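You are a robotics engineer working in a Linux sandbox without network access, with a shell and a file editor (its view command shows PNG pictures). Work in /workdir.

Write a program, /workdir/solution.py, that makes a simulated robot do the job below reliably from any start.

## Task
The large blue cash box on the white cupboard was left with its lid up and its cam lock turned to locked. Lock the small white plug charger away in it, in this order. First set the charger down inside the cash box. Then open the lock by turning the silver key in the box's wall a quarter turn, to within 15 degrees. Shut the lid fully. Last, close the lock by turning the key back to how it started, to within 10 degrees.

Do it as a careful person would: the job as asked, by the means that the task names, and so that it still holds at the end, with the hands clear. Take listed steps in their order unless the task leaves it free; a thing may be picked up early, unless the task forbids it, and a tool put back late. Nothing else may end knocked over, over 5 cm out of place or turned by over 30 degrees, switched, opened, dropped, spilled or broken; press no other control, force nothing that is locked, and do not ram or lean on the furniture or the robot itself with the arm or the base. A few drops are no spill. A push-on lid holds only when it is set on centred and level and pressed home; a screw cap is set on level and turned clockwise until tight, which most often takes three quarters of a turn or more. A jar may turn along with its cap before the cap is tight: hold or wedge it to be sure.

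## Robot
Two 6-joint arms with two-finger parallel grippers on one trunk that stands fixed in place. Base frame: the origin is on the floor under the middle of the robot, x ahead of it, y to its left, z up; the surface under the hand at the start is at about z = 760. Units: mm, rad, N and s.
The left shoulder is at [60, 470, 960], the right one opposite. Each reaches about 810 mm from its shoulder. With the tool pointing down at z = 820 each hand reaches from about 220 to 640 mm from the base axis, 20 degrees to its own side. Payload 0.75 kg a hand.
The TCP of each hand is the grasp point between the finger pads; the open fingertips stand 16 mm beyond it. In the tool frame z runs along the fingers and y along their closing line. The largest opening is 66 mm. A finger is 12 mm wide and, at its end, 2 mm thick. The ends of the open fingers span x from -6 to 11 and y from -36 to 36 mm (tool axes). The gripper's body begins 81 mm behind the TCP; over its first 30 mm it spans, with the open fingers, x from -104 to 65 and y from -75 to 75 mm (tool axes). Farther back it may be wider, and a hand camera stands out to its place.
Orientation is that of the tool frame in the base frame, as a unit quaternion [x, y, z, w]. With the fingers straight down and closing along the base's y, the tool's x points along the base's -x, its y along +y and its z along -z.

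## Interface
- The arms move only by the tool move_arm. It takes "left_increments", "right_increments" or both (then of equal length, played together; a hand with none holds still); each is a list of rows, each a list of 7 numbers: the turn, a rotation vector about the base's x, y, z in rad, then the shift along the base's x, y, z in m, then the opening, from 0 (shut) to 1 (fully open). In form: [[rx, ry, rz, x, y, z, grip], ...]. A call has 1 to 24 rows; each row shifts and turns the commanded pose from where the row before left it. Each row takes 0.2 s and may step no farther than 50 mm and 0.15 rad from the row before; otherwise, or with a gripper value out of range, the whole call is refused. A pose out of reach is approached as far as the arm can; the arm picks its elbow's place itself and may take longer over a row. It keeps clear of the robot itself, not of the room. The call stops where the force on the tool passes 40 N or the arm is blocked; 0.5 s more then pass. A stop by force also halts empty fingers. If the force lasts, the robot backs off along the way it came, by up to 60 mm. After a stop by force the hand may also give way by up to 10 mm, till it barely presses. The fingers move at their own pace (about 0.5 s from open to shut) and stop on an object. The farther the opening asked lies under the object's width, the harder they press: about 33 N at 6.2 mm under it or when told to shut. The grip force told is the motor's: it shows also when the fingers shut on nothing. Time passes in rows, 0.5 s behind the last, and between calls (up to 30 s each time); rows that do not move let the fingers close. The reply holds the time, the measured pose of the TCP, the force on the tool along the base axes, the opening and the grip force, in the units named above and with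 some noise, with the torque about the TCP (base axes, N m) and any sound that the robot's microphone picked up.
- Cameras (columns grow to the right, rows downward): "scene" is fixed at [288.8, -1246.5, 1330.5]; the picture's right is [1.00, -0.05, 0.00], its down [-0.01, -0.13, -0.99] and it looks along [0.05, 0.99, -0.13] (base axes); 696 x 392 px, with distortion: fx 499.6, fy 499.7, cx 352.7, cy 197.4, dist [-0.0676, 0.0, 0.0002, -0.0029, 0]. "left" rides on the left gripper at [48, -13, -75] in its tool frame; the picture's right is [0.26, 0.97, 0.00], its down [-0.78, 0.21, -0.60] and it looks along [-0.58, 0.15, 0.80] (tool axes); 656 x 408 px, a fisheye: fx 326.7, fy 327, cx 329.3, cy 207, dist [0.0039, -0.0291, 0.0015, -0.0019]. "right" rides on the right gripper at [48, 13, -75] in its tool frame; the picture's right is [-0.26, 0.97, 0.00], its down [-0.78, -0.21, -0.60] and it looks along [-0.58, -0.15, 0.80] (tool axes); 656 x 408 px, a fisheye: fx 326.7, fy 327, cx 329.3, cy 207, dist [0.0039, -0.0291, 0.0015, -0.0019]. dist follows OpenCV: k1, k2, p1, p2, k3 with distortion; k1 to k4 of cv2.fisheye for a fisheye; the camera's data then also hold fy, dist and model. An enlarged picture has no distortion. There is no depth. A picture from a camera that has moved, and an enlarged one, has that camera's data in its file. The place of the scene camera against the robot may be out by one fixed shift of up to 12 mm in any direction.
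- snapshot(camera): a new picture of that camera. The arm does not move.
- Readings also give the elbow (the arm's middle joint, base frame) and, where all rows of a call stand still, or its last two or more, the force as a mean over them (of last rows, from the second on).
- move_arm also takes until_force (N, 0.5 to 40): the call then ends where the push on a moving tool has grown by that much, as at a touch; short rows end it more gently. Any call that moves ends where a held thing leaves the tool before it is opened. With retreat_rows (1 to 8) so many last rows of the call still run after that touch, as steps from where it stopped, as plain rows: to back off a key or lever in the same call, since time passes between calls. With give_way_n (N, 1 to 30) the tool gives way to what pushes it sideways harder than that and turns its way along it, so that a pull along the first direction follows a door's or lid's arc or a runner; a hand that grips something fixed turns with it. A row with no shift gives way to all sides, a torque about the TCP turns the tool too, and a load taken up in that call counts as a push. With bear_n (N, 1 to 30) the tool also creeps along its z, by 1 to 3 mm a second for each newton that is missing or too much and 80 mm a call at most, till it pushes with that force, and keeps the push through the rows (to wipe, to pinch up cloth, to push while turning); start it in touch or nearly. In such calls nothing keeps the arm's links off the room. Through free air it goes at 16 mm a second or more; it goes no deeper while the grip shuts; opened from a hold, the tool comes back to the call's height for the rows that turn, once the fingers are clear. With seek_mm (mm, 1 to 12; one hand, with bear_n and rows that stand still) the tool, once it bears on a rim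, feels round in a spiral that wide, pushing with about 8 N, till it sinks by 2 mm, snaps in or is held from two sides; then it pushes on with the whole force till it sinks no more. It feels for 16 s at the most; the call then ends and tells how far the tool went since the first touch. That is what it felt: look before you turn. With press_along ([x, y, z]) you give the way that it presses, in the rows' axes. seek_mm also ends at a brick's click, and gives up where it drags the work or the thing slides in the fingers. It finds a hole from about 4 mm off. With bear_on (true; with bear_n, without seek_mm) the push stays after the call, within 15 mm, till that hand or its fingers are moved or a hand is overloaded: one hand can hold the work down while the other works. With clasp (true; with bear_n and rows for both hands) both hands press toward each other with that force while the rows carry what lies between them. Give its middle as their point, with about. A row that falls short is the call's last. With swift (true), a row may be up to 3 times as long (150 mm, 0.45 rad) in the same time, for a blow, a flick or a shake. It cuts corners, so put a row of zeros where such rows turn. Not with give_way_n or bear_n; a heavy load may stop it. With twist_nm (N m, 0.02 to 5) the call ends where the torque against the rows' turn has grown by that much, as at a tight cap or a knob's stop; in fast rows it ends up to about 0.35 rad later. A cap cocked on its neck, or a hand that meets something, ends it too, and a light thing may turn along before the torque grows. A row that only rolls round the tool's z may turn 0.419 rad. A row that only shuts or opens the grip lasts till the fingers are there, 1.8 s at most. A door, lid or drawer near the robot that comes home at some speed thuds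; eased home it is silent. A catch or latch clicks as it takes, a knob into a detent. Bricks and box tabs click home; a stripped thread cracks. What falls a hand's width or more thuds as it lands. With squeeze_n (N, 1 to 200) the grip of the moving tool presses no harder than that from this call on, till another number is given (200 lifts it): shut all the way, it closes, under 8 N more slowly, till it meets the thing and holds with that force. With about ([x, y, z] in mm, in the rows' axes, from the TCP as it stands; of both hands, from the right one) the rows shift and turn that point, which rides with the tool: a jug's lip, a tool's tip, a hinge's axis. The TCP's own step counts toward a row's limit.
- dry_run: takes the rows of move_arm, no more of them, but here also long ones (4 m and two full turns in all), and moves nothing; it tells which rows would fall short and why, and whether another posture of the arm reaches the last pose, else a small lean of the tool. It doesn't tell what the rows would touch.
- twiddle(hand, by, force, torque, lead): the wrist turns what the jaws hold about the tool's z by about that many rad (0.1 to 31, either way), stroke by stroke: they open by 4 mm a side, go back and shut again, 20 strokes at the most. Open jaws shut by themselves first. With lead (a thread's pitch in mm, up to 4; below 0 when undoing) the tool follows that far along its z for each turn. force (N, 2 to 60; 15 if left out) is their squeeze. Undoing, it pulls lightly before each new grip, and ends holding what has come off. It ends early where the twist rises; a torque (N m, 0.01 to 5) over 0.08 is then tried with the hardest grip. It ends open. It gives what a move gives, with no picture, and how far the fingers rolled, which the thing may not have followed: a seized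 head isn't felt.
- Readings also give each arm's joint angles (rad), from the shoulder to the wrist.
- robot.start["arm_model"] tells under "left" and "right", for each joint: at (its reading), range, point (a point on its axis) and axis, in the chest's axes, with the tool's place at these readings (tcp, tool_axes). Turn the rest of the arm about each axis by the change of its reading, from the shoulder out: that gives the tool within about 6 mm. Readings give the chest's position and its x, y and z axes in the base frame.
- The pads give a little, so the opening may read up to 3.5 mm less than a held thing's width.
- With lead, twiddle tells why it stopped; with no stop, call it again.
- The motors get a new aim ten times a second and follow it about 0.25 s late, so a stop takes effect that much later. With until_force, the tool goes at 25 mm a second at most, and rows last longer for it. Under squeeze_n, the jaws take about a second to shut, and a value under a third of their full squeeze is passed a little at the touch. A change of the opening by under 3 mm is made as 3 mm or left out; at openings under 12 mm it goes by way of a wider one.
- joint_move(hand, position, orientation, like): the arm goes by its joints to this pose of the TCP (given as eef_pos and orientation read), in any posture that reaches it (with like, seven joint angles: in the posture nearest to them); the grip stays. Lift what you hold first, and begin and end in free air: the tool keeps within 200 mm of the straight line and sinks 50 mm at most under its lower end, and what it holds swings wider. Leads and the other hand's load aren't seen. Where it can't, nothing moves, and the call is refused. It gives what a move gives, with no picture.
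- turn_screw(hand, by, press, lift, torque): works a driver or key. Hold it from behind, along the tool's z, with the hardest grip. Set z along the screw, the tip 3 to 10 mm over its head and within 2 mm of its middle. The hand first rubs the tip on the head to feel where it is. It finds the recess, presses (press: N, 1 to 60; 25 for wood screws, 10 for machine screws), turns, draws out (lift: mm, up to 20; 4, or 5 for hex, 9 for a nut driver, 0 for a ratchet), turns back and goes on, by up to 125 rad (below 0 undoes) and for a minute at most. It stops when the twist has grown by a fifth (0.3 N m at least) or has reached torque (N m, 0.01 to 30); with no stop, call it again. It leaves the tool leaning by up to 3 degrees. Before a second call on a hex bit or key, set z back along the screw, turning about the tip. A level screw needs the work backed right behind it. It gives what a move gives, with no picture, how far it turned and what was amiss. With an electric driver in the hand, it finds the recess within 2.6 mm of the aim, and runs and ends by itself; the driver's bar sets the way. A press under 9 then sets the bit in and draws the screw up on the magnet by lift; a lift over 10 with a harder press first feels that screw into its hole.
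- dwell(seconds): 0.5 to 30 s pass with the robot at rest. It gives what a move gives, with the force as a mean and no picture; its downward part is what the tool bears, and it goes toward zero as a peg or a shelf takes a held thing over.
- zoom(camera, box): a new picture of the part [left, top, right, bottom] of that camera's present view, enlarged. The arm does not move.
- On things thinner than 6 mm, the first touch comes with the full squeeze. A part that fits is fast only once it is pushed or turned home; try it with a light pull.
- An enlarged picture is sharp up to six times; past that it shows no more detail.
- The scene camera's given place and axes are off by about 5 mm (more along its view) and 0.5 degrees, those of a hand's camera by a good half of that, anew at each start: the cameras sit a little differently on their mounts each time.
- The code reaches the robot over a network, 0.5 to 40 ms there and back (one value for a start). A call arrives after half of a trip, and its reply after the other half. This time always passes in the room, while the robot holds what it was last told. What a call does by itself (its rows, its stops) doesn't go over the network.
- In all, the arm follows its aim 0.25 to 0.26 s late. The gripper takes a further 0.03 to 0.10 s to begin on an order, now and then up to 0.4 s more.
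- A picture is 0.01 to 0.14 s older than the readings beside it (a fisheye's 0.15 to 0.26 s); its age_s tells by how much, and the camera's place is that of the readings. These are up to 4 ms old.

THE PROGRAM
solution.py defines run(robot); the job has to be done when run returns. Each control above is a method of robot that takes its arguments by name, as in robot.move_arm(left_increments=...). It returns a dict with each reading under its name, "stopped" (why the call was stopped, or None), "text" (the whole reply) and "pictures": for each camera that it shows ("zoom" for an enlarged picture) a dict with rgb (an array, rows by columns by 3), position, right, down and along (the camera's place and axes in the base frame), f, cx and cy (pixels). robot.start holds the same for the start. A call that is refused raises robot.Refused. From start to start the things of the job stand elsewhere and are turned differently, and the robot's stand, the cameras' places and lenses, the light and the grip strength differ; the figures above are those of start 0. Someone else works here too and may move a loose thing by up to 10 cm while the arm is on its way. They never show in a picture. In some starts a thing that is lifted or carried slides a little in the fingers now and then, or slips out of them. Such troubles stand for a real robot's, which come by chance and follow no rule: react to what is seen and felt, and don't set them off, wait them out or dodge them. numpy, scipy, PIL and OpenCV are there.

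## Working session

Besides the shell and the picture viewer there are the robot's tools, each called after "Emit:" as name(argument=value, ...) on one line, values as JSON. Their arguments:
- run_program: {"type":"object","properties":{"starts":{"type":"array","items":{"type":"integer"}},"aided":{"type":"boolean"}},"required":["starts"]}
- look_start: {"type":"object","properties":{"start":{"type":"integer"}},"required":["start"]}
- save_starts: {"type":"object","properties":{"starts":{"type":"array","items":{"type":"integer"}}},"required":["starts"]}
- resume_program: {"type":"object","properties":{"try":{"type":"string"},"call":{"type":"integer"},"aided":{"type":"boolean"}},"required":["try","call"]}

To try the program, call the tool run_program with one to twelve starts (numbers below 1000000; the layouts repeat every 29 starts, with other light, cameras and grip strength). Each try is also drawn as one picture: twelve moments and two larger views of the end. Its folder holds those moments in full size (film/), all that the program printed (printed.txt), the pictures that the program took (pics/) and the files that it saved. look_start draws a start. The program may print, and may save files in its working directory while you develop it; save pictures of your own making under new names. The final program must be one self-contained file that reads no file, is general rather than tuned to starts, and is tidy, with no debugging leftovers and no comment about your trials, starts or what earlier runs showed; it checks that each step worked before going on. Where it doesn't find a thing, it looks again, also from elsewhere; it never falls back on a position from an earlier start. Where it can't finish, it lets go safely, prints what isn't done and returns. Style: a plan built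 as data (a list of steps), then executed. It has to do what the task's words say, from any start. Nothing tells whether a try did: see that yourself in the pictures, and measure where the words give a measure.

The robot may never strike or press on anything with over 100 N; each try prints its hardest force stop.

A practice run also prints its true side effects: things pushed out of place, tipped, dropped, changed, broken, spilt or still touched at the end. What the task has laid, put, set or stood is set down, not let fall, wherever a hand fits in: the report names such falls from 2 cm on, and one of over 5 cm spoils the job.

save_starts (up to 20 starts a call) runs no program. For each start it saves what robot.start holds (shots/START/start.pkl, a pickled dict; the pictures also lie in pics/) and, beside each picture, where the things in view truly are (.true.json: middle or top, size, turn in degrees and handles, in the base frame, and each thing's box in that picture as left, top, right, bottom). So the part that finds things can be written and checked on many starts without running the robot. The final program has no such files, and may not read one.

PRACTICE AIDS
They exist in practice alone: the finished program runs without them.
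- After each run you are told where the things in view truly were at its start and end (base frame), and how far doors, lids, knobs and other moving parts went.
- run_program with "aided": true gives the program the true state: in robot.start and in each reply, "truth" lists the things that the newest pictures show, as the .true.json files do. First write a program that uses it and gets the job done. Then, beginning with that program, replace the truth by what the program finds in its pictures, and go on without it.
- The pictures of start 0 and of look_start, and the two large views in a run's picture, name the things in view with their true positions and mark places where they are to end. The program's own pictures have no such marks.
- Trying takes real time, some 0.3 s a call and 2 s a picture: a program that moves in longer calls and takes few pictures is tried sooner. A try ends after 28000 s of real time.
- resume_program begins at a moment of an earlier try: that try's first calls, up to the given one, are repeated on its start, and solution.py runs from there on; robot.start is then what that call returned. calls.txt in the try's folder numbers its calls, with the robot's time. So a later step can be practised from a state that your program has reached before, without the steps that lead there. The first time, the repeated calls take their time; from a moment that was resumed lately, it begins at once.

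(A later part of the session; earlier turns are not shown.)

```bash
cd /workdir && cat src/33_key* src/35_charger* src/40_arm* src/50_sight*
```

```text
# ---------------------------------------------------------------- the key in a picture

def key_probes():
    """Pairs of points on the key's silver and just beside it, round the bow's outer edge and round the boss."""
    (x, _, _), (_, thickness, width) = KEY_BOW
    radius, height = KEY_BOSS
    sides = [[[x, 0, z], [x, side * (thickness + 0.7), z]]
             for z in np.linspace(1.5 - width, width - 1.5, 12) for side in (-1, 1)]
    ends = [[[x, 0, end * (width - 1.5)], [x, 0, end * (width + 2)]] for end in (-1, 1)]
    boss = [[[-height, 0, radius - 1.5], [-height / 2, 0, radius + 2]] @ turn(0, angle)
            for angle in np.arange(18, 360, 36) * DEG]
    return np.array(sides + ends + boss)


def match_key(view):
    """The key's angle and how plainly it is seen, allowing for a small shift along the wall."""
    silver, probes = np.log(view.rgb + 10) @ [0.5, 0.5, -0.8], key_probes()

    def contrast(values, _):
        points = probes @ transposed(turn(0, values[:, None, 0])) + KEY_SEAT + (values * [0, 1, 1])[:, None, None]
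        levels = sample(silver, view.project(points))
        return np.tanh(2 * (levels[..., 0] - levels[..., 1])).mean(1)

    values, score = best(contrast, [45 * DEG, 0, 0], [60 * DEG, 4, 4], 19, 3)
    return values[0], score


# ---------------------------------------------------------------- the charger in a picture

Charger = namedtuple("Charger", "centre axes score")
RESTS = (np.eye(3), turn(0, np.pi / 2), turn(1, -np.pi / 2))  # flat, on its side, prongs up
WAYS = np.exp(2j * np.pi * np.arange(24) / 24)  # directions in a picture, as complex numbers


def edge_maps(view, zoom, contrary=-1.0):
    """How plainly a shrunk picture gets brighter in each of the directions, from -1 to 1 at each pixel.

    Where it gets darker instead, that counts by the factor contrary. The first set of maps tells
    it for a few pixels about, the second for the very pixel.
    """
    grey, clear = (cv2.resize(np.float32(image), None, fx=zoom, fy=zoom, interpolation=cv2.INTER_AREA)
                   for image in (view.rgb.mean(2), view.clear))
    down, right = np.gradient(np.log(grey + 20))
    size = np.hypot(down, right) + 1e-9
    strength = size / (cv2.dilate(size, np.ones((3, 3))) + 0.006)
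    maps = [strength * ((right * way.real + down * way.imag) / size) ** 5 for way in WAYS]
    maps = [np.float32(np.where(clear > 0.9, np.maximum(m, -contrary * m), 0.1)) for m in maps]
    return (np.array([cv2.blur(cv2.dilate(m, np.ones((5, 5))), (3, 3)) for m in maps]),
            np.array([cv2.GaussianBlur(m, (0, 0), 0.5) for m in maps]))


def charger_evidence(view, zoom, maps, centres, axes):
    """How well body and prongs lie on the edges, for rows of poses; the worst lines count most.

    The body is brighter than what it lies on. So are the prongs in the box, but not on the cupboard.
    """
    core = corners((-CHARGER_SIZE / 2, CHARGER_SIZE / 2), CHARGER_ROUNDING)
    points = centres[:, None] + np.vstack([core, *PRONGS]) @ transposed(axes)
    pixels = ((view.project(points) + 0.5) * zoom - 0.5) @ [1, 1j]
    starts, ends = pixels[:, np.vstack([BLOCK_EDGES, [8, 9], [8, 9], [10, 11], [10, 11]]).T].swapaxes(0, 1)
    sides = ((pixels[:, None, :8] - starts[:, :12, None]) * (ends - starts)[:, :12, None].conj()).imag
    bright_side = np.hstack([(sides.min(-1) > -3) * 1 - (sides.max(-1) < 3), np.tile([-1, 1], (len(centres), 2))])
    brighter = 1j * bright_side * np.exp(1j * np.angle(ends - starts))
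    scale = zoom * view.focal[0] / np.linalg.norm(centres - view.eye.position, axis=1, keepdims=True)
    offsets = brighter * scale * np.repeat([-CHARGER_ROUNDING, PRONG_RADIUS], [12, 4])
    brighter[in_box(centres), 12:] *= -1
    spots = (starts + offsets)[..., None] + np.linspace(0.1, 0.9, 5) * (ends - starts)[..., None]
    rows, columns = (np.clip(np.rint(c).astype(int), 0, n - 1) for c, n in zip((spots.imag, spots.real), maps[0].shape))
    lines = maps[np.rint(np.angle(brighter) / np.angle(WAYS[1])).astype(int)[..., None], rows, columns].mean(-1)
    return -np.log(np.average(np.exp(-4 * lines), 1, np.abs(bright_side * (ends - starts)) + 1e-9)) / 4


def match_charger(view, spots, rest):
    """The best fit of the charger, resting in that way near one of the spots (rows of x, y, level)."""
    height = np.abs(rest[2]) @ CHARGER_SIZE / 2
    pixels = view.project(spots + height * Z)
    colours = sample(cv2.blur(view.rgb, (7, 7)), pixels)
    spots = spots[view.shows(pixels) & (colours.min(1) > 40) & (colours.min(1) > 0.65 * colours.max(1))]
    if not len(spots):
        return Charger(None, None, -1)
    zoom = min(1, 1.4 * np.median(np.linalg.norm(spots - view.eye.position, axis=1)) / view.focal[0])
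    coarse, fine = edge_maps(view, zoom)

    def evidence(maps, values):
        return charger_evidence(view, zoom, maps, values[:, :3] + height * Z, turn(2, values[:, 3]) @ rest)

    index, yaws = grid(np.arange(len(spots)), np.arange(0, 360, 15) * DEG)
    guesses, fits = np.column_stack([spots[index], yaws]), []
    scores = np.concatenate([evidence(coarse, part) for part in np.array_split(guesses, 1 + len(guesses) // 5000)])
    for _ in range(15):
        guess = guesses[scores.argmax()]
        scores[(np.abs(guesses - guess) < [11, 11, 1, 0.6]).all(1)] = -1
        fits.append(best(lambda values, _: evidence(fine, values), guess, [5, 5, 0, 0.2], 7, 2))
    values, score = max(fits, key=lambda fit: fit[1])
    return Charger(values[:3] + height * Z, turn(2, values[3]) @ rest, score)


def track_charger(view, expected):
    """The best fit of the charger close to where it is expected. Seen from the side, it may be darker than the top."""
    zoom = min(1, 1.4 * np.linalg.norm(expected.centre - view.eye.position) / view.focal[0])
    coarse, fine = edge_maps(view, zoom, 0.8)

    def score(changes, fineness):
        centres, axes = expected.centre + changes[:, :3], turn(2, changes[:, 3]) @ expected.axes
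        evidence = charger_evidence(view, zoom, coarse if fineness == 1 else fine, centres, axes)
        return evidence - 0.03 * ((changes / [15, 15, 6, 0.2]) ** 2).sum(1)

    change, evidence = best(score, np.zeros(4), [18, 18, 6, 0.2], 11, 3)
    return Charger(expected.centre + change[:3], turn(2, change[3]) @ expected.axes, evidence)


def bareness(view, spots):
    """The share of the cupboard's top about each spot that is seen to have nothing on it."""
    slope = np.hypot(*np.gradient(cv2.GaussianBlur(np.log(view.rgb.mean(2) + 20), (0, 0), 1)))
    plain = view.clear & ~view.blue & (slope < 0.025)
    return sample(plain, view.project(spots[:, None] + disc(45, 3)), order=0).mean(1)


# ---------------------------------------------------------------- the arms

UPPER_ARM, FOREARM, HAND = np.array([60.0, 0, 300]), 300.0, 199.9
FLANGE = np.array([[0, 0, 1.0], [0, 1, 0], [-1, 0, 0]])  # the tool's axes in those of the last joint
JOINT_LIMITS = np.array([[-3.04, -1.8, 0.28, -3.04, 0.1, -3.04], [3.04, 1.22, 3.09, 3.04, 2.19, 3.04]])
LINK_RADII = np.array([32] * 7 + [45, 54])  # of spheres from the wrist to the elbow, and at the upper arm's crook
OPEN = 66.0
TIP = 16.4  # how far the fingers reach beyond the TCP
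LEFT_CAMERA = Eye(np.array([48.1, -12.7, -74.85]),
                  unit([[0.256, 0.9667, 0], [-0.7755, 0.2055, -0.597], [-0.5772, 0.1527, 0.8022]]).T)
FINGER_OUTLINE = np.array([[12, 11.7, -4.6], [8.6, 0, TIP], [-1.8, 0, TIP], [-9.3, 2, -4.6]])
FINGER_SECTIONS = np.array([  # z; from and to in x; from and to in y, counted from the pad
    [-70, -20, 22, 6, 26], [-50, -27, 29, 4, 26], [-35, -22, 22, 3, 23], [-12, -13, 15, 1, 15],
    [0, -8, 12, 0.5, 9.5], [TIP, -2, 9, 0, 1.5]])

Posture = namedtuple("Posture", "tcp axes wrist elbow crook")


def finger_spheres():
    """Spheres (x, y, z, radius) that fill one finger, with its pad at y = 0."""
    spheres, z = [], TIP - 1.5
    while z > -70:
        x0, x1, y0, y1 = (np.interp(z, FINGER_SECTIONS[:, 0], c) for c in FINGER_SECTIONS.T[1:])
        radius = max(1.5, (y1 - y0) / 2)
        spheres += [[x, (y0 + y1) / 2, z, radius] for x in np.linspace(x0 + radius, x1 - radius, 3)]
        z -= 1.5 * radius
    return np.array(spheres)


FINGER = finger_spheres()
GRIPPER_BODY = np.array(
    [[x, y, -93, 12.5] for x in (-9, 10) for y in np.linspace(-63, 63, 7)]
    + [[x, y, z, 1] for x in (-19, 21) for y in (-74, 74) for z in (-82, -105)]
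    + [[-5, 0, -118, 29], [0, 0, -150, 30], [0, 0, -185, 32], [-85, 0, -118, 27], [-50, 0, -120, 17],
       [54, -13, -77, 15], [33, -13, -84, 10]])


def fingers(gap):
    one = FINGER + [0, gap / 2, 0, 0]
    return np.vstack([one, one * [1, -1, 1, 1]])


class Stopped(Failure):
    """A move was cut short."""


class Arm:
    """One arm. Joints and poses are the true ones: the readings plus the errors known so far."""

    def __init__(self, robot, name):
        self.robot, self.name = robot, name
        self.side = 1 if name == "left" else -1
        self.signs = np.array([-1, 1, 1, -1, 1, -1]) if name == "left" else np.ones(6)
        self.shoulder = np.array([60.0, 470 * self.side, 960])
        mirror = np.array([1, self.side, 1])
        self.camera = Eye(LEFT_CAMERA.position * mirror, LEFT_CAMERA.axes * mirror[:, None] * [self.side, 1, 1])
        self.body = GRIPPER_BODY * [*mirror, 1]
        self.load = np.zeros((0, 4))  # spheres of what the hand holds
        self.errors = np.zeros(6)
        self.note(robot.start)
        self.home, self.aim, self.slack, self.opening = self.read, self.read, np.zeros(6), OPEN
        self.camera_score = 0.15
        self.lens = View(robot.start["pictures"][name])  # tells what the camera sees past the open fingers
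        self.calibrate_camera(self.lens)
        self.mask(self.lens)

    def note(self, reply):
        self.read = np.array(reply[self.name + "_joint angles"])[[0, 1, 3, 4, 5, 6]] * self.signs
        self.gap = reply[self.name + "_finger_gap"]

    @property
    def joints(self):
        return self.read + self.errors

    def posture(self, joints=None):
        q = np.moveaxis(self.joints if joints is None else np.asarray(joints), -1, 0)
        upper = turn(2, q[0]) @ turn(1, q[1])
        fore = upper @ turn(1, q[2] - np.pi / 2)
        hand = fore @ turn(0, q[3]) @ turn(1, q[4]) @ turn(0, q[5])
        elbow = self.shoulder + upper @ UPPER_ARM
        wrist = elbow + FOREARM * fore[..., 0]
        return Posture(wrist + HAND * hand[..., 0], hand @ FLANGE, wrist, elbow, elbow - UPPER_ARM[0] * upper[..., 0])

    def solve(self, tcp, axes):
        """Joints for poses of the tool; nan where one is out of reach."""
        x, y, z = np.moveaxis(tcp - HAND * axes[..., 2] - self.shoulder, -1, 0)
        span, upper = np.sqrt(x * x + y * y + z * z), np.linalg.norm(UPPER_ARM)
        crook = np.arctan2(UPPER_ARM[0], UPPER_ARM[2])
        with np.errstate(invalid="ignore"):
            rise = np.arccos((upper ** 2 + span ** 2 - FOREARM ** 2) / (2 * upper * span))
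            elbow = np.arccos((span ** 2 - upper ** 2 - FOREARM ** 2) / (2 * upper * FOREARM)) + crook
        waist, shoulder = np.arctan2(y, x), np.arccos(z / span) - rise - crook
        m = transposed(turn(2, waist) @ turn(1, shoulder + elbow - np.pi / 2)) @ axes @ FLANGE.T
        return np.stack([waist, shoulder, elbow, np.arctan2(m[..., 1, 0], -m[..., 2, 0]),
                         np.arccos(np.clip(m[..., 0, 0], -1, 1)), np.arctan2(m[..., 0, 1], m[..., 0, 2])], -1)

    def leeway(self, joints):
        """How far joints are from their limits; negative where they are out of reach."""
        read = joints - self.errors
        return np.nan_to_num(np.minimum(read - JOINT_LIMITS[0], JOINT_LIMITS[1] - read), nan=-1)

    def eye(self, joints):
        tcp, axes = self.posture(joints)[:2]
        return Eye(tcp + axes @ self.camera.position, axes @ self.camera.axes)

    def hand(self, gap):
        """Spheres of the fingers at that opening and of what they hold."""
        return np.vstack([fingers(gap), self.load])

    def mask(self, view):
        """Hides the fingers and what they hold in a view of this hand's camera."""
        hand = self.hand(self.gap)
        view.hide((hand[:, :3] - self.camera.position) @ self.camera.axes, 1.25 * hand[:, 3] + 1.5)

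    def spheres(self, joints, hand):
        """Centres (for each row of joints) and radii of the hand's spheres and of those of gripper and arm."""
        tcp, axes, wrist, elbow, crook = self.posture(np.atleast_2d(joints))
        hand = np.vstack([hand, self.body])
        links = np.stack([*np.linspace(wrist, elbow, len(LINK_RADII) - 1), crook], 1)
        return np.hstack([tcp[:, None] + hand[:, :3] @ transposed(axes), links]), np.r_[hand[:, 3], LINK_RADII]

    def calibrate_camera(self, view):
        """Finds where the camera sits from the dark outline of the open fingertips, if this view shows it best."""
        share = np.linspace(0.12, 0.88, 7)[:, None, None]
        along = np.diff(FINGER_OUTLINE, axis=0)
        points = (FINGER_OUTLINE[:-1] + share * along).reshape(-1, 3) + Y * OPEN / 2
        ahead = points + 0.1 * np.tile(unit(along), (len(share), 1))
        points, ahead = np.vstack([points, ahead * [1, -1, 1]]), np.vstack([ahead, points * [1, -1, 1]])
        outward = unit(view.project(ahead, self.camera) - view.project(points, self.camera))[:, ::-1] * [-1, 1]
        directions, grey = (points - self.camera.position) @ self.camera.axes, view.rgb.mean(2)

        def contrast(shifts, fineness):
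            pixels, reach = view.pixels(directions - shifts[:, None]), max(0.8, 3 * fineness) * outward
            return np.tanh((sample(grey, pixels + reach) - sample(grey, pixels - reach)) / 40).mean(1)

        shift, score = best(contrast, np.zeros(3), [7, 7, 12], 11, 3)
        if score > self.camera_score + 0.05:
            self.camera = Eye(self.camera.position + self.camera.axes @ shift, self.camera.axes)
            self.camera_score = score

    def play(self, joints):
        """Half of the way by which each joint's aim has to turn back before the joint follows."""
        reach = np.linalg.norm((self.posture(joints).wrist - self.shoulder)[:2])
        return np.array([0.003, 0.008 + 2e-5 * reach, 0.005, 0.003, 0.003, 0.003])

    def follow(self, path, speed=150.0, opening=None, rest=1, **limits):
        """Moves through rows of joints at a speed in mm/s and then stands for some rows."""
        self.opening = self.opening if opening is None else opening
        here, aims = self.joints, [self.aim]
        for there in np.reshape(path, (-1, 6)):
            slack = np.where(np.abs(there - here) > 0.002, np.sign(there - here), self.slack)
            take_up = (slack - self.slack) * self.play(here)
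            if np.abs(take_up).max() > 0.012:
                aims.append(aims[-1] + take_up)
                take_up = 0
            line = aims[-1] + np.linspace(0, 1, 21)[:, None] * (there - here + take_up)
            steps = 20 * np.linalg.norm(self.increments(line).reshape(-1, 2, 3), axis=2).max(0)
            count = np.ceil(max(steps[1] * 1000, steps[0] * 300, np.abs(there - here).max() * 250, 1) / (0.2 * speed))
            aims += list(np.linspace(line[0], line[-1], int(count) + 1)[1:])
            here, self.slack = there, slack
        aims += aims[-1:] * rest
        rows = np.column_stack([self.increments(np.array(aims)), np.full(len(aims) - 1, self.opening / OPEN)])
        for first in range(0, len(rows), 24):
            reply = self.robot.move_arm(**{self.name + "_increments": rows[first:first + 24].tolist()}, **limits)
            self.note(reply)
            if reply["stopped"]:
                self.aim, self.slack = self.read, np.zeros(6)
                raise Stopped(f"the {self.name} arm was stopped ({reply['stopped']})")
        self.aim = aims[-1]

    def increments(self, aims):
        tcp, axes = self.posture(aims)[:2]
        turns = Rotation.from_matrix(axes[1:] @ transposed(axes[:-1])).as_rotvec()
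        return np.hstack([turns, np.diff(tcp, axis=0) / 1000])

    def grip(self, opening, **limits):
        self.follow([], opening=opening, rest=3, **limits)


# ---------------------------------------------------------------- what the cameras tell

class Sight:
    """The joint estimate of the box, its lid and the arms' joint errors. Each hand picture refines it."""

    BOX, LID = slice(0, 4), slice(4, 5)
    JOINTS = {"left": slice(5, 11), "right": slice(11, 17)}
    FLEX = slice(17, 23)  # further errors of the arm at work, which hold only near its present posture
    FIRST_SPREAD = np.r_[200, 200, 18, 2, 0.04, [0.02, 0.012, 0.012, 0.045, 0.03, 0.04] * 2, [0.014] * 6]
    UPSET = np.r_[20, 20, 0, 0.1, 0.1, [0] * 12, [0.02] * 6]  # how much may change unnoticed

    def __init__(self, robot, arms):
        self.robot, self.arms = robot, arms
        self.values = np.r_[0, 0, CUPBOARD_HEIGHT, 0, LID_UP, np.zeros(18)]
        self.covariance = np.diag(self.FIRST_SPREAD ** 2)
        self.found = False  # whether a hand's camera has seen the box
        self.posture = np.zeros(6)  # of the arm that took the last picture

    @property
    def box(self):
        return Place(self.values[self.BOX])

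    @property
    def lid(self):
        return self.values[self.LID][0]

    def doubt(self, part, spread):
        """Allows for a change of a part of the values by about that much."""
        index = np.arange(len(self.values))[part]
        self.covariance[index, index] += np.square(spread)

    def overlook(self):
        """Takes the box's rough place from the scene camera's picture, and tells whether that shows it."""
        view, fits = View(self.robot.snapshot(camera="scene")["pictures"]["scene"]), []
        for pixel in view.blue_patches()[:2]:
            fits += [fit_box(view, lambda v: (seen_from(view.eye, Place(v[self.BOX])), v[self.LID][0]),
                             self.values, self.covariance, guess) for guess in self.guesses(view, pixel, [LID_UP])]
        if fits:
            self.values[self.BOX] = max(fits, key=lambda fit: (fit.sound, fit.score)).values[self.BOX]
        return bool(fits)

    def guesses(self, view, pixel, lids):
        return [np.r_[guess, self.values[self.LID.stop:]] for guess in box_guesses(view, pixel, self.box.origin[2], lids)]

    def errors(self, arm, values):
        return values[self.JOINTS[arm.name]] + values[self.FLEX]

    def eye(self, arm, values):
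        return seen_from(arm.eye(arm.read + self.errors(arm, values)), Place(values[self.BOX]))

    def view(self, arm):
        """A new picture of an arm's camera."""
        view = View(self.robot.snapshot(camera=arm.name)["pictures"][arm.name])
        if arm.gap > OPEN - 1:
            arm.calibrate_camera(view)
        arm.mask(view)
        kept = np.ones(len(self.values))
        kept[self.FLEX] = 0.9 * np.exp(-np.linalg.norm(arm.read - self.posture) / 1.5)
        self.values, self.covariance, self.posture = kept * self.values, np.outer(kept, kept) * self.covariance, arm.read
        self.doubt(slice(None), self.FIRST_SPREAD * np.sqrt(1 - kept ** 2))
        return view

    def fit(self, arm, view, covariance, guess):
        return fit_box(view, lambda v: (self.eye(arm, v), v[self.LID][0]), self.values, covariance, guess)

    def adopt(self, arm, view, fits):
        """Takes over the best sound fit, and returns the view with its eye in the box's frame."""
        fit = max((each for each in fits if each.sound), key=lambda each: each.score, default=None)
        if fit:
            self.values, self.covariance, view.matched = fit.values, fit.covariance, True
            self.found = True
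        for each in self.arms:
            each.errors = self.errors(arm, self.values) if each is arm else self.values[self.JOINTS[each.name]]
        view.eye = self.eye(arm, self.values)
        return view

    def look(self, arm):
        """Takes a picture and refines the estimate. An upset is believed only if it fits much better."""
        view = self.view(arm)
        calm = self.fit(arm, view, self.covariance, self.values)
        upset = self.fit(arm, view, self.covariance + np.diag(self.UPSET ** 2), self.values)
        return self.adopt(arm, view, [upset, calm] if upset.score > calm.score + 10 else [calm])

    def search(self, arm, lids):
        """Takes a picture and looks for the box about its largest blue patch, turned any way, with any of the lids."""
        view = self.view(arm)
        view.eye = arm.eye(arm.joints)
        fits = [self.fit(arm, view, self.covariance, guess)
                for pixel in view.blue_patches()[:1] for guess in self.guesses(view, pixel, lids)]
        fits = [fit for fit in fits if view.shows(view.project(BOX_MARKS, self.eye(arm, fit.values))).mean() > 0.4]
        return self.adopt(arm, view, fits)

    def search_anew(self, arm):
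        """Looks for a box that has been moved, or whose lid has."""
        self.doubt(self.BOX, [60, 60, 0, 0.3])
        self.doubt(self.LID, 1)
        return self.search(arm, [0, LID_STOP / 2, LID_STOP])
```

```bash
cd /workdir && cat src/60_room* src/70_strokes* src/80_job*
```

```text
# ---------------------------------------------------------------- keeping clear

LOCK = ([-123, -13, 37], [-70, 13, 68])  # all that the key and its cam can fill
KEEPER = ([-184, -12, -22], [-158, 12, 0])  # under the shut lid, from the hinge
SIDE_LIMIT = 640.0  # the arms stay this near the robot's middle, as the room beyond is not looked at


class Poses(namedtuple("Poses", "tcp axes")):
    """Tool poses in the box's frame."""

    def at(self, index):
        return Poses(self.tcp[index], self.axes[index])


class Strokes(NamedTuple):
    """Many ways to do one thing."""
    poses: Poses  # a row for each stroke, of poses to be passed in turn
    costs: np.ndarray
    hand: np.ndarray  # spheres of the fingers and their load
    least: float  # the clearance needed
    roomy: float  # the clearance wished for
    near: dict = {}  # the things that the fingers are meant to come nearer to, and by how much
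    watch: float = 0  # the cost of not seeing the box from the first pose
    lids: np.ndarray = None  # the lid's angle at each pose, where it moves


Stroke = namedtuple("Stroke", "cost arm poses index")


def share_seen(arm, poses, points):
    """The share of points that the hand's camera would see from each pose."""
    eyes = poses.tcp + poses.axes @ arm.camera.position
    return arm.lens.shows(arm.lens.pixels((points - eyes[:, None]) @ poses.axes @ arm.camera.axes)).mean(1)


class Room:
    """Knows what stands in the way, chooses among strokes and finds routes."""

    def __init__(self, sight):
        self.sight = sight
        self.charger = None  # where it lies, if that is known

    def joints(self, arm, poses):
        box = self.sight.box
        return arm.solve(box.world(poses.tcp), box.axes @ poses.axes)

    def pose(self, arm):
        box, (tcp, axes) = self.sight.box, arm.posture()[:2]
        return Poses(box.local(tcp), box.axes.T @ axes)

    def clearance(self, arm, joints, hand, near=(), lid=None):
        """The least distance of the arm from all things, for rows of joints."""
        centres, radii = arm.spheres(joints, hand)
        points = self.sight.box.local(centres)
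        on_lid = (points - HINGE) @ turn(1, self.sight.lid if lid is None else lid)
        distances = {
            "top": points[..., 2],
            "box": np.maximum(block_distance(points, BOX_BODY), -block_distance(points, BOX_HOLLOW)),
            "lock": block_distance(points, LOCK),
            "lid": block_distance(on_lid, LID_PLATE) - (0 if self.sight.found else 70),
            "keeper": block_distance(on_lid, KEEPER),
            "side": SIDE_LIMIT - np.abs(centres[..., 1])}
        if self.charger is not None:
            distances["charger"] = block_distance((points - self.charger.centre) @ self.charger.axes, CHARGER_BULK)
        for name in distances.keys() & near:
            distances[name][:, :len(hand)] += near[name]
        from_shoulder = np.linalg.norm(centres[:, :-len(LINK_RADII)] - arm.shoulder, axis=-1).min(1) - 130
        return np.minimum((np.min(list(distances.values()), 0) - radii).min(1), from_shoulder)

    def strain(self, arm, strokes):
        """Each stroke's cost with that of coming near the joints' limits; infinite where they are passed.

        A straight elbow costs more, as its friction then reads as a great force on the tool.
        """
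        joints = self.joints(arm, strokes.poses)
        leeway = arm.leeway(joints).min(1)
        possible = (leeway > 0.04).all(1) & (np.abs(np.diff(joints, axis=1)) < 0.7).all((1, 2))
        costs = strokes.costs + 2 * np.exp(-leeway / 0.12).sum(1) + 40 * np.maximum(0.55 - leeway[:, 2], 0) ** 2
        costs += 0.03 * np.abs(joints[:, 0] - arm.joints).sum(1)
        if strokes.watch:
            costs += strokes.watch * (1 - share_seen(arm, strokes.poses.at(np.s_[:, 0]), BOX_MARKS))
        return np.where(possible, costs, np.inf)

    def cramp(self, arm, strokes, some):
        """The cost of passing close to things, for some of the strokes; infinite where it is too close."""
        joints = self.joints(arm, strokes.poses.at(some))
        lids = None if strokes.lids is None else np.broadcast_to(strokes.lids, strokes.poses.tcp.shape[:2])[some].ravel()
        room = self.clearance(arm, joints.reshape(-1, 6), strokes.hand, strokes.near, lids).reshape(joints.shape[:2])
        return np.where(room > strokes.least, 2 * np.maximum(1 - room / strokes.roomy, 0) ** 2, np.inf).max(1)

    def choose(self, arm, strokes):
        """The best of the strokes for an arm; its cost is infinite if none can be made."""
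        costs, chosen = self.strain(arm, strokes), Stroke(np.inf, arm, None, None)
        for some in np.array_split(np.argsort(costs), 1 + len(costs) // 40):
            some = some[costs[some] < chosen.cost]
            if not len(some):
                break
            cost, index = min(zip(costs[some] + self.cramp(arm, strokes, some), some))
            if cost < chosen.cost:
                chosen = Stroke(cost, arm, strokes.poses.at(index), index)
        return chosen

    def route(self, arm, goal, gap):
        """Rows of joints that lead clear of everything to the goal, by the shortest way found.

        A load stays over the straight way, so that it cannot fall beside the cupboard.
        """
        here, hand = arm.joints, arm.hand(gap)
        ends, room = arm.posture([here, goal]).tcp, self.clearance(arm, [here, goal], hand)

        def free(a, b):
            joints = np.linspace(a, b, 1 if a is b else 4 + int(np.abs(b - a).max() / 0.05))
            tcp = arm.posture(joints).tcp[:, None]
            stray = np.linalg.norm((tcp - np.linspace(*ends, 20))[..., :2], axis=2).min(1).max() if len(arm.load) else 0
            needed = np.minimum(np.min(room - 3 + 0.2 * np.linalg.norm(tcp - ends, axis=2), 1), margin)
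            return stray < 2500 / margin and (self.clearance(arm, joints, hand) > needed).all()

        def length(vias):
            return np.linalg.norm(np.diff([here, *vias, goal], axis=0) * [1, 1, 1, 0.4, 0.4, 0.2], axis=1).sum()

        for margin, (count, spread) in itertools.product((32, 20), ((0, 0), (100, 0.15), (1200, 0.3))):
            detours = RANDOM.normal([0, -1, -0.3, 0, 0, 0], [0.7, 1, 1, 2, 1, 2], (count, 6))
            vias = here + RANDOM.beta(0.6, 0.6, (count, 1)) * (goal - here) + spread * detours
            vias = [via for via in vias if arm.leeway(via).min() > 0.05 and free(via, via)]
            firsts, lasts = [via for via in vias if free(here, via)], [via for via in vias if free(via, goal)]
            for first, last in sorted(itertools.product([here, *firsts], [goal, *lasts]), key=length)[:300]:
                if free(first, last):
                    return [via for via in (first, last) if via is not here and via is not goal] + [goal]
        raise Failure(f"no clear way was found for the {arm.name} arm")


# ---------------------------------------------------------------- the strokes to choose from

FINGERTIP = np.array([3.4, 0, TIP])
FINGER_SLOPE = 29 * DEG  # of a finger's back against its pad
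HOLD = np.array([3.0, 0, 10])  # where the charger's middle is held, in the tool's frame
PINCH = np.array([0.0, 0, TIP - 7.5])  # the middle of the fingers' overlap with the key's bow
KEY_GAP, LID_GAP, CHARGER_GAP = 28.0, 50.0, 52.0
BOW_GRIP = KEY_SEAT - 25.5 * X
PULL = 30.0  # how far the box may be drawn to bring its key into reach
LID_OVERLAP, RIM_CLEARANCE = 17.0, 6.0  # of the finger under the lid
LID_GRIPS = ([([-186, y, -1], 0) for y in (-105, -80, -55, 55, 80, 105)]  # a point of the edge, the way inward
             + [([x, side * 126.4, -1], -side * np.pi / 2) for x in (-160, -135, -110, -85) for side in (1, -1)])


def placed(axes, point, at):
    """Tool poses with these axes that put a point of the tool's frame at a place."""
    return Poses(at - (axes @ np.asarray(point, float)[..., None])[..., 0], axes)


def shifted(poses, steps):
    """A row for each pose, in which it is shifted by each of the steps."""
    tcp = poses.tcp[:, None] + steps
    return Poses(tcp, np.repeat(poses.axes[:, None], tcp.shape[1], 1))


def viewpoints(arm, pose, target, distance, wanted, sights, least):
    """Poses, unlike the present one, from which the hand's camera sees a target and the wanted points."""
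    count = 6000
    sight = heading(*RANDOM.uniform(*sights, (count, 2)).T)
    camera = tool_axes(sight, RANDOM.normal(size=(count, 3))) @ turn(0, -17 * DEG)
    poses = placed(camera @ arm.camera.axes.T, arm.camera.position, target - distance * sight)
    likeness = np.exp(-(np.linalg.norm(poses.tcp - pose.tcp, axis=1) / (0.3 * distance)) ** 2)
    costs = 4 * (1 - share_seen(arm, poses, wanted)) + 1.5 * likeness
    return Strokes(poses.at(np.s_[:, None]), costs, arm.hand(OPEN), least, least, watch=3)


def retreats(arm, pose):
    """Short straight ways out from a pose: back along the fingers, upward or between the two."""
    shares = np.array([0, 0.25, 0.5, 0.75, 1])
    ways = unit((shares[:, None] - 1) * pose.axes[:, 2] + shares[:, None] * Z)
    poses = shifted(pose.at(None), np.array([20, 40, 60])[:, None] * ways[:, None])
    return Strokes(poses._replace(axes=np.repeat(poses.axes, len(ways), 0)), 0.3 * shares, arm.hand(arm.gap), -50, 20)


def lid_pushes(lid):
    """Strokes that tip the lid back with the shut fingers."""
    count = 6000
    spots = RANDOM.uniform([-165, -100, -1], [-125, 100, -1], (count, 3))
    swing, dip = RANDOM.uniform([-1.2, 0], [1.2, 1.1], (count, 2)).T
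    tool = tool_axes(heading(swing, dip), RANDOM.normal(size=(count, 3)))
    angles = np.array([lid - 22 * DEG, lid - 5 * DEG, (lid + LID_BACK) / 2, LID_BACK, lid - 22 * DEG])
    tips = HINGE + (turn(1, angles) @ spots[:, None, :, None])[..., 0]
    poses = placed(np.repeat(tool[:, None], len(angles), 1), FINGERTIP, tips)
    lids = np.maximum.accumulate(np.maximum(angles, lid))
    return Strokes(poses, swing ** 2 + dip ** 2, fingers(0), 10, 14, {"lid": 14}, watch=3, lids=lids)


def narrow_side(charger):
    """The level direction in which the fingers close on the lying charger, and its width that way."""
    index = 1 if abs(charger.axes[2, 1]) < 0.5 else 2
    return charger.axes[:, index], CHARGER_SIZE[index]


def lean_cost(lean):
    """Upright fingers are best, and so is a camera that sees the charger from above."""
    return (lean / 0.7) ** 2 + 10 * (1 - np.cos(lean - 22 * DEG)) ** 2


def grasps(centre, across, lean):
    """Strokes that straddle the charger with the fingers leaning about their closing line, at need a little askew."""
    tilts, skews = grid(np.arange(-30, 31, 5) * DEG, np.arange(-20, 21, 10) * DEG)
    tool = turn(2, skews) @ rotation(tilts[:, None] * np.cross(across, Z)) @ tool_axes(-Z, across) @ turn(1, lean)
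    middles = centre + np.maximum(30 * np.abs(np.sin(tilts)) - 6, 0)[:, None] * Z
    poses = shifted(placed(tool, HOLD, middles), np.array([-75, -50, -25, 0])[:, None] * tool[:, None, :, 2])
    costs = lean_cost(lean) + (tilts / 0.3) ** 2 + (tilts / 0.32) ** 4 + (skews / 0.22) ** 2
    return Strokes(poses, costs, fingers(CHARGER_GAP), 4, 25, {"top": 100, "charger": 100}, watch=1)


def settings(middles, yaws, lean, load, rise, costs):
    """Strokes that lower the held charger until its middle is at one of the places."""
    poses = placed(turn(2, yaws) @ tool_axes(-Z, Y) @ turn(1, lean), HOLD, middles)
    hand = np.vstack([fingers(CHARGER_GAP), *load])
    return Strokes(shifted(poses, np.linspace(rise * Z, 0, 5)), costs, hand, 10, 30, {"top": 100, "charger": 100}, 1)


def box_pulls():
    """Strokes that come down over the wall beside the lock, draw the box by it and leave it."""
    lean, y, flip = grid(np.arange(-64, 65, 4) * DEG, [-50, 50], [1, -1])
    poses = placed(tool_axes(-Z, flip[:, None] * X) @ turn(1, lean), PINCH, [-88.5, 0, 58] + y[:, None] * Y)
    steps = np.array([60 * Z, 0 * Z, -PULL * X, 60 * Z - PULL * X])
    return Strokes(shifted(poses, steps), lean ** 2, fingers(KEY_GAP), 8, 20, {"box": 100}, watch=1)


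def key_turns(start, end):
    """Strokes that come up to the key's bow, turn it from one angle a little past another and leave it.

    The tool points down a little, so that the gripper clears the cupboard when the bow lies level.
    """
    swing, dip, flip = grid(np.arange(-40, 41, 2) * DEG, np.arange(16, 35) * DEG, [1, -1])
    normals = turn(0, np.linspace(start, end + np.sign(end - KEY_OPEN / 2) * 12 * DEG, 7)) @ Y
    along = heading(swing, dip)
    tcp, tool = placed(tool_axes(along[:, None], flip[:, None, None] * normals), PINCH, BOW_GRIP)
    order, back = [0, 0, *range(7), 6, 6], np.array([50, 25, *[0] * 7, 25, 50])
    poses = Poses(tcp[:, order] - back[:, None] * along[:, None], tool[:, order])
    skew = np.abs(np.arcsin(along @ normals.T)).max(1)
    return Strokes(poses, (skew / 0.3) ** 2 + (swing / 0.5) ** 2, fingers(KEY_GAP), 7, 14, {"lock": 100, "box": 10})


def lid_closings(lid):
    """Strokes that fork the lid's edge, lower it along its arc and slip out from under it.

    Against the lid, the fingers swing and dip as it comes down, so that the gripper ends above
    the cupboard and the lower finger above the rim.
    """
    count, share = 30000, np.linspace(0, 1, 10)
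    grip = RANDOM.integers(len(LID_GRIPS), size=count)
    edge, inward = (np.array(column)[grip, None] for column in zip(*LID_GRIPS))
    first = RANDOM.uniform([-0.9, -0.8], [0.9, 0.6], (count, 1, 2))
    last = RANDOM.uniform([-0.8, 0.3], [0.8, 0.6], (count, 1, 2))
    progress = share[:, None] ** RANDOM.uniform(1, 2.5, (count, 1, 1))
    swings, dips = np.moveaxis(first + (last - first) * progress, -1, 0)
    flip = RANDOM.choice([1, -1], (count, 1, 1))
    tool = tool_axes(heading(inward + swings, dips), flip * Z)
    depth = LID_OVERLAP - np.minimum(LID_GAP * np.sin(dips) * np.cos(swings), 0)
    below = (LID_OVERLAP + 8 * np.abs(np.sin(swings))) / np.cos(swings) * np.maximum(np.tan(dips), 0)
    below[:, 0] += 12
    tip = edge + depth[..., None] * heading(inward, 0) - below[..., None] * Z
    height = RIM_CLEARANCE + below[:, -1:] + 35 * np.maximum(FINGER_SLOPE - dips[:, -1:], 0)
    angles = lid + share * (height / -tip[:, -1:, 0] - lid)
    tcp = HINGE + (turn(1, angles) @ placed(tool, FINGERTIP - flip * LID_GAP / 2 * Y, tip).tcp[..., None])[..., 0]
    tool = turn(1, angles) @ tool
    entry = tcp[:, :1] - np.array([60, 30])[:, None] * tool[:, :1, :, 2]
    leave = tcp[:, -1:] - np.array([25, 50])[:, None] * heading(inward + swings[:, -1:], 0)
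    order = [0, 0, *range(len(share)), -1, -1]
    poses = Poses(np.concatenate([entry, tcp, leave], 1), tool[:, order])
    costs = 1.5 * (swings[:, [0, -1]] ** 2).sum(1) + 2 * dips[:, 0] ** 2 + 10 * angles[:, -1]
    return Strokes(poses, costs, fingers(LID_GAP), 10, 25, {"lid": 100, "box": 100}, watch=2, lids=angles[:, order])


# ---------------------------------------------------------------- moving and looking

FROM_ABOVE = ([-np.pi, 45 * DEG], [np.pi, 85 * DEG])  # lines of sight: least and greatest azimuth and dip
FROM_AROUND = ([-np.pi, 25 * DEG], [np.pi, 70 * DEG])
FROM_THE_FRONT = ([-45 * DEG, 15 * DEG], [45 * DEG, 45 * DEG])


def cheapest(options, what):
    option = min(options, key=lambda each: each.cost, default=None)
    if option is None or option.cost == np.inf:
        raise Failure(f"no hand can {what}")
    return option


class Body:
    """Both arms with their cameras. One arm works at a time, while the other waits where it began."""

    def __init__(self, robot):
        self.arms = [Arm(robot, "left"), Arm(robot, "right")]
        self.arm = self.arms[0]  # the one at work
        self.sight = Sight(robot, self.arms)
        self.room = Room(self.sight)

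    def nearest_arm(self, point):
        return min(self.arms, key=lambda arm: np.linalg.norm(self.sight.box.world(point) - arm.shoulder))

    def choose(self, strokes, what):
        return cheapest([self.room.choose(arm, strokes) for arm in self.arms], what)

    def look(self):
        return self.sight.look(self.arm)

    def park(self):
        arm = self.arm
        if np.abs(arm.read - arm.home).max() > 0.1:
            arm.follow(self.room.route(arm, arm.home + arm.errors, arm.gap))

    def travel(self, stroke, opening=None):
        """Puts a stroke's arm to work and takes it through free air to the first pose."""
        if stroke.arm is not self.arm:
            self.park()
        arm = self.arm = stroke.arm
        goal = self.room.joints(arm, stroke.poses.at(0))
        try:
            way = self.room.route(arm, goal, max(arm.gap, opening or 0))
        except Failure:
            if len(arm.load):
                raise
            self.park()
            way = self.room.route(arm, goal, arm.gap)
        arm.follow(way, opening=opening)

    def slide(self, poses, speed=60.0):
        joints = self.room.joints(self.arm, poses)
        if (self.arm.leeway(joints) < -0.04).any():
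            raise Failure(f"the {self.arm.name} arm cannot reach that far")
        self.arm.follow(joints, speed)

    def align(self, pose, tolerance):
        """Looks at the box and corrects the hand's place until it is at the pose."""
        for _ in range(6):
            view = self.look()
            miss = np.linalg.norm(self.room.pose(self.arm).tcp - pose.tcp)
            if miss < tolerance and view.matched:
                return view
            self.slide(pose)
        if miss > 2 * tolerance or not view.matched:
            raise Failure(f"the {self.arm.name} hand could not be lined up with the box")
        return view

    def face(self, arms, target, distance, wanted, sights=FROM_ABOVE, least=50.0):
        """Brings a hand's camera to where it sees most of the wanted points and of the box."""
        options = [self.room.choose(arm, viewpoints(arm, self.room.pose(arm), target, distance, wanted, sights, least))
                   for arm in arms]
        self.travel(cheapest(options, "be brought to look there"), OPEN)

    def retreat(self):
        """Lets go and takes the hand out of whatever it is close to."""
        arm = self.arm
        if arm.opening == 0:
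            arm.grip(min(arm.gap + 18, OPEN))
        if self.room.clearance(arm, arm.joints, arm.hand(arm.gap))[0] < 20:
            self.slide(cheapest([self.room.choose(arm, retreats(arm, self.room.pose(arm)))], "back off").poses, 40)

    def survey(self):
        """Looks at the box and its lid from afar, and searches for them if they are not as they were."""
        for anew in (False, True, True):
            self.face([self.nearest_arm(0 * Z)], 70 * Z, 380, BOX_MARKS, FROM_AROUND, least=90)
            if self.look().matched:
                return
            if anew and self.sight.search_anew(self.arm).matched:
                self.room.charger = None
                return
        raise Failure("the cash box is no longer to be found")
```

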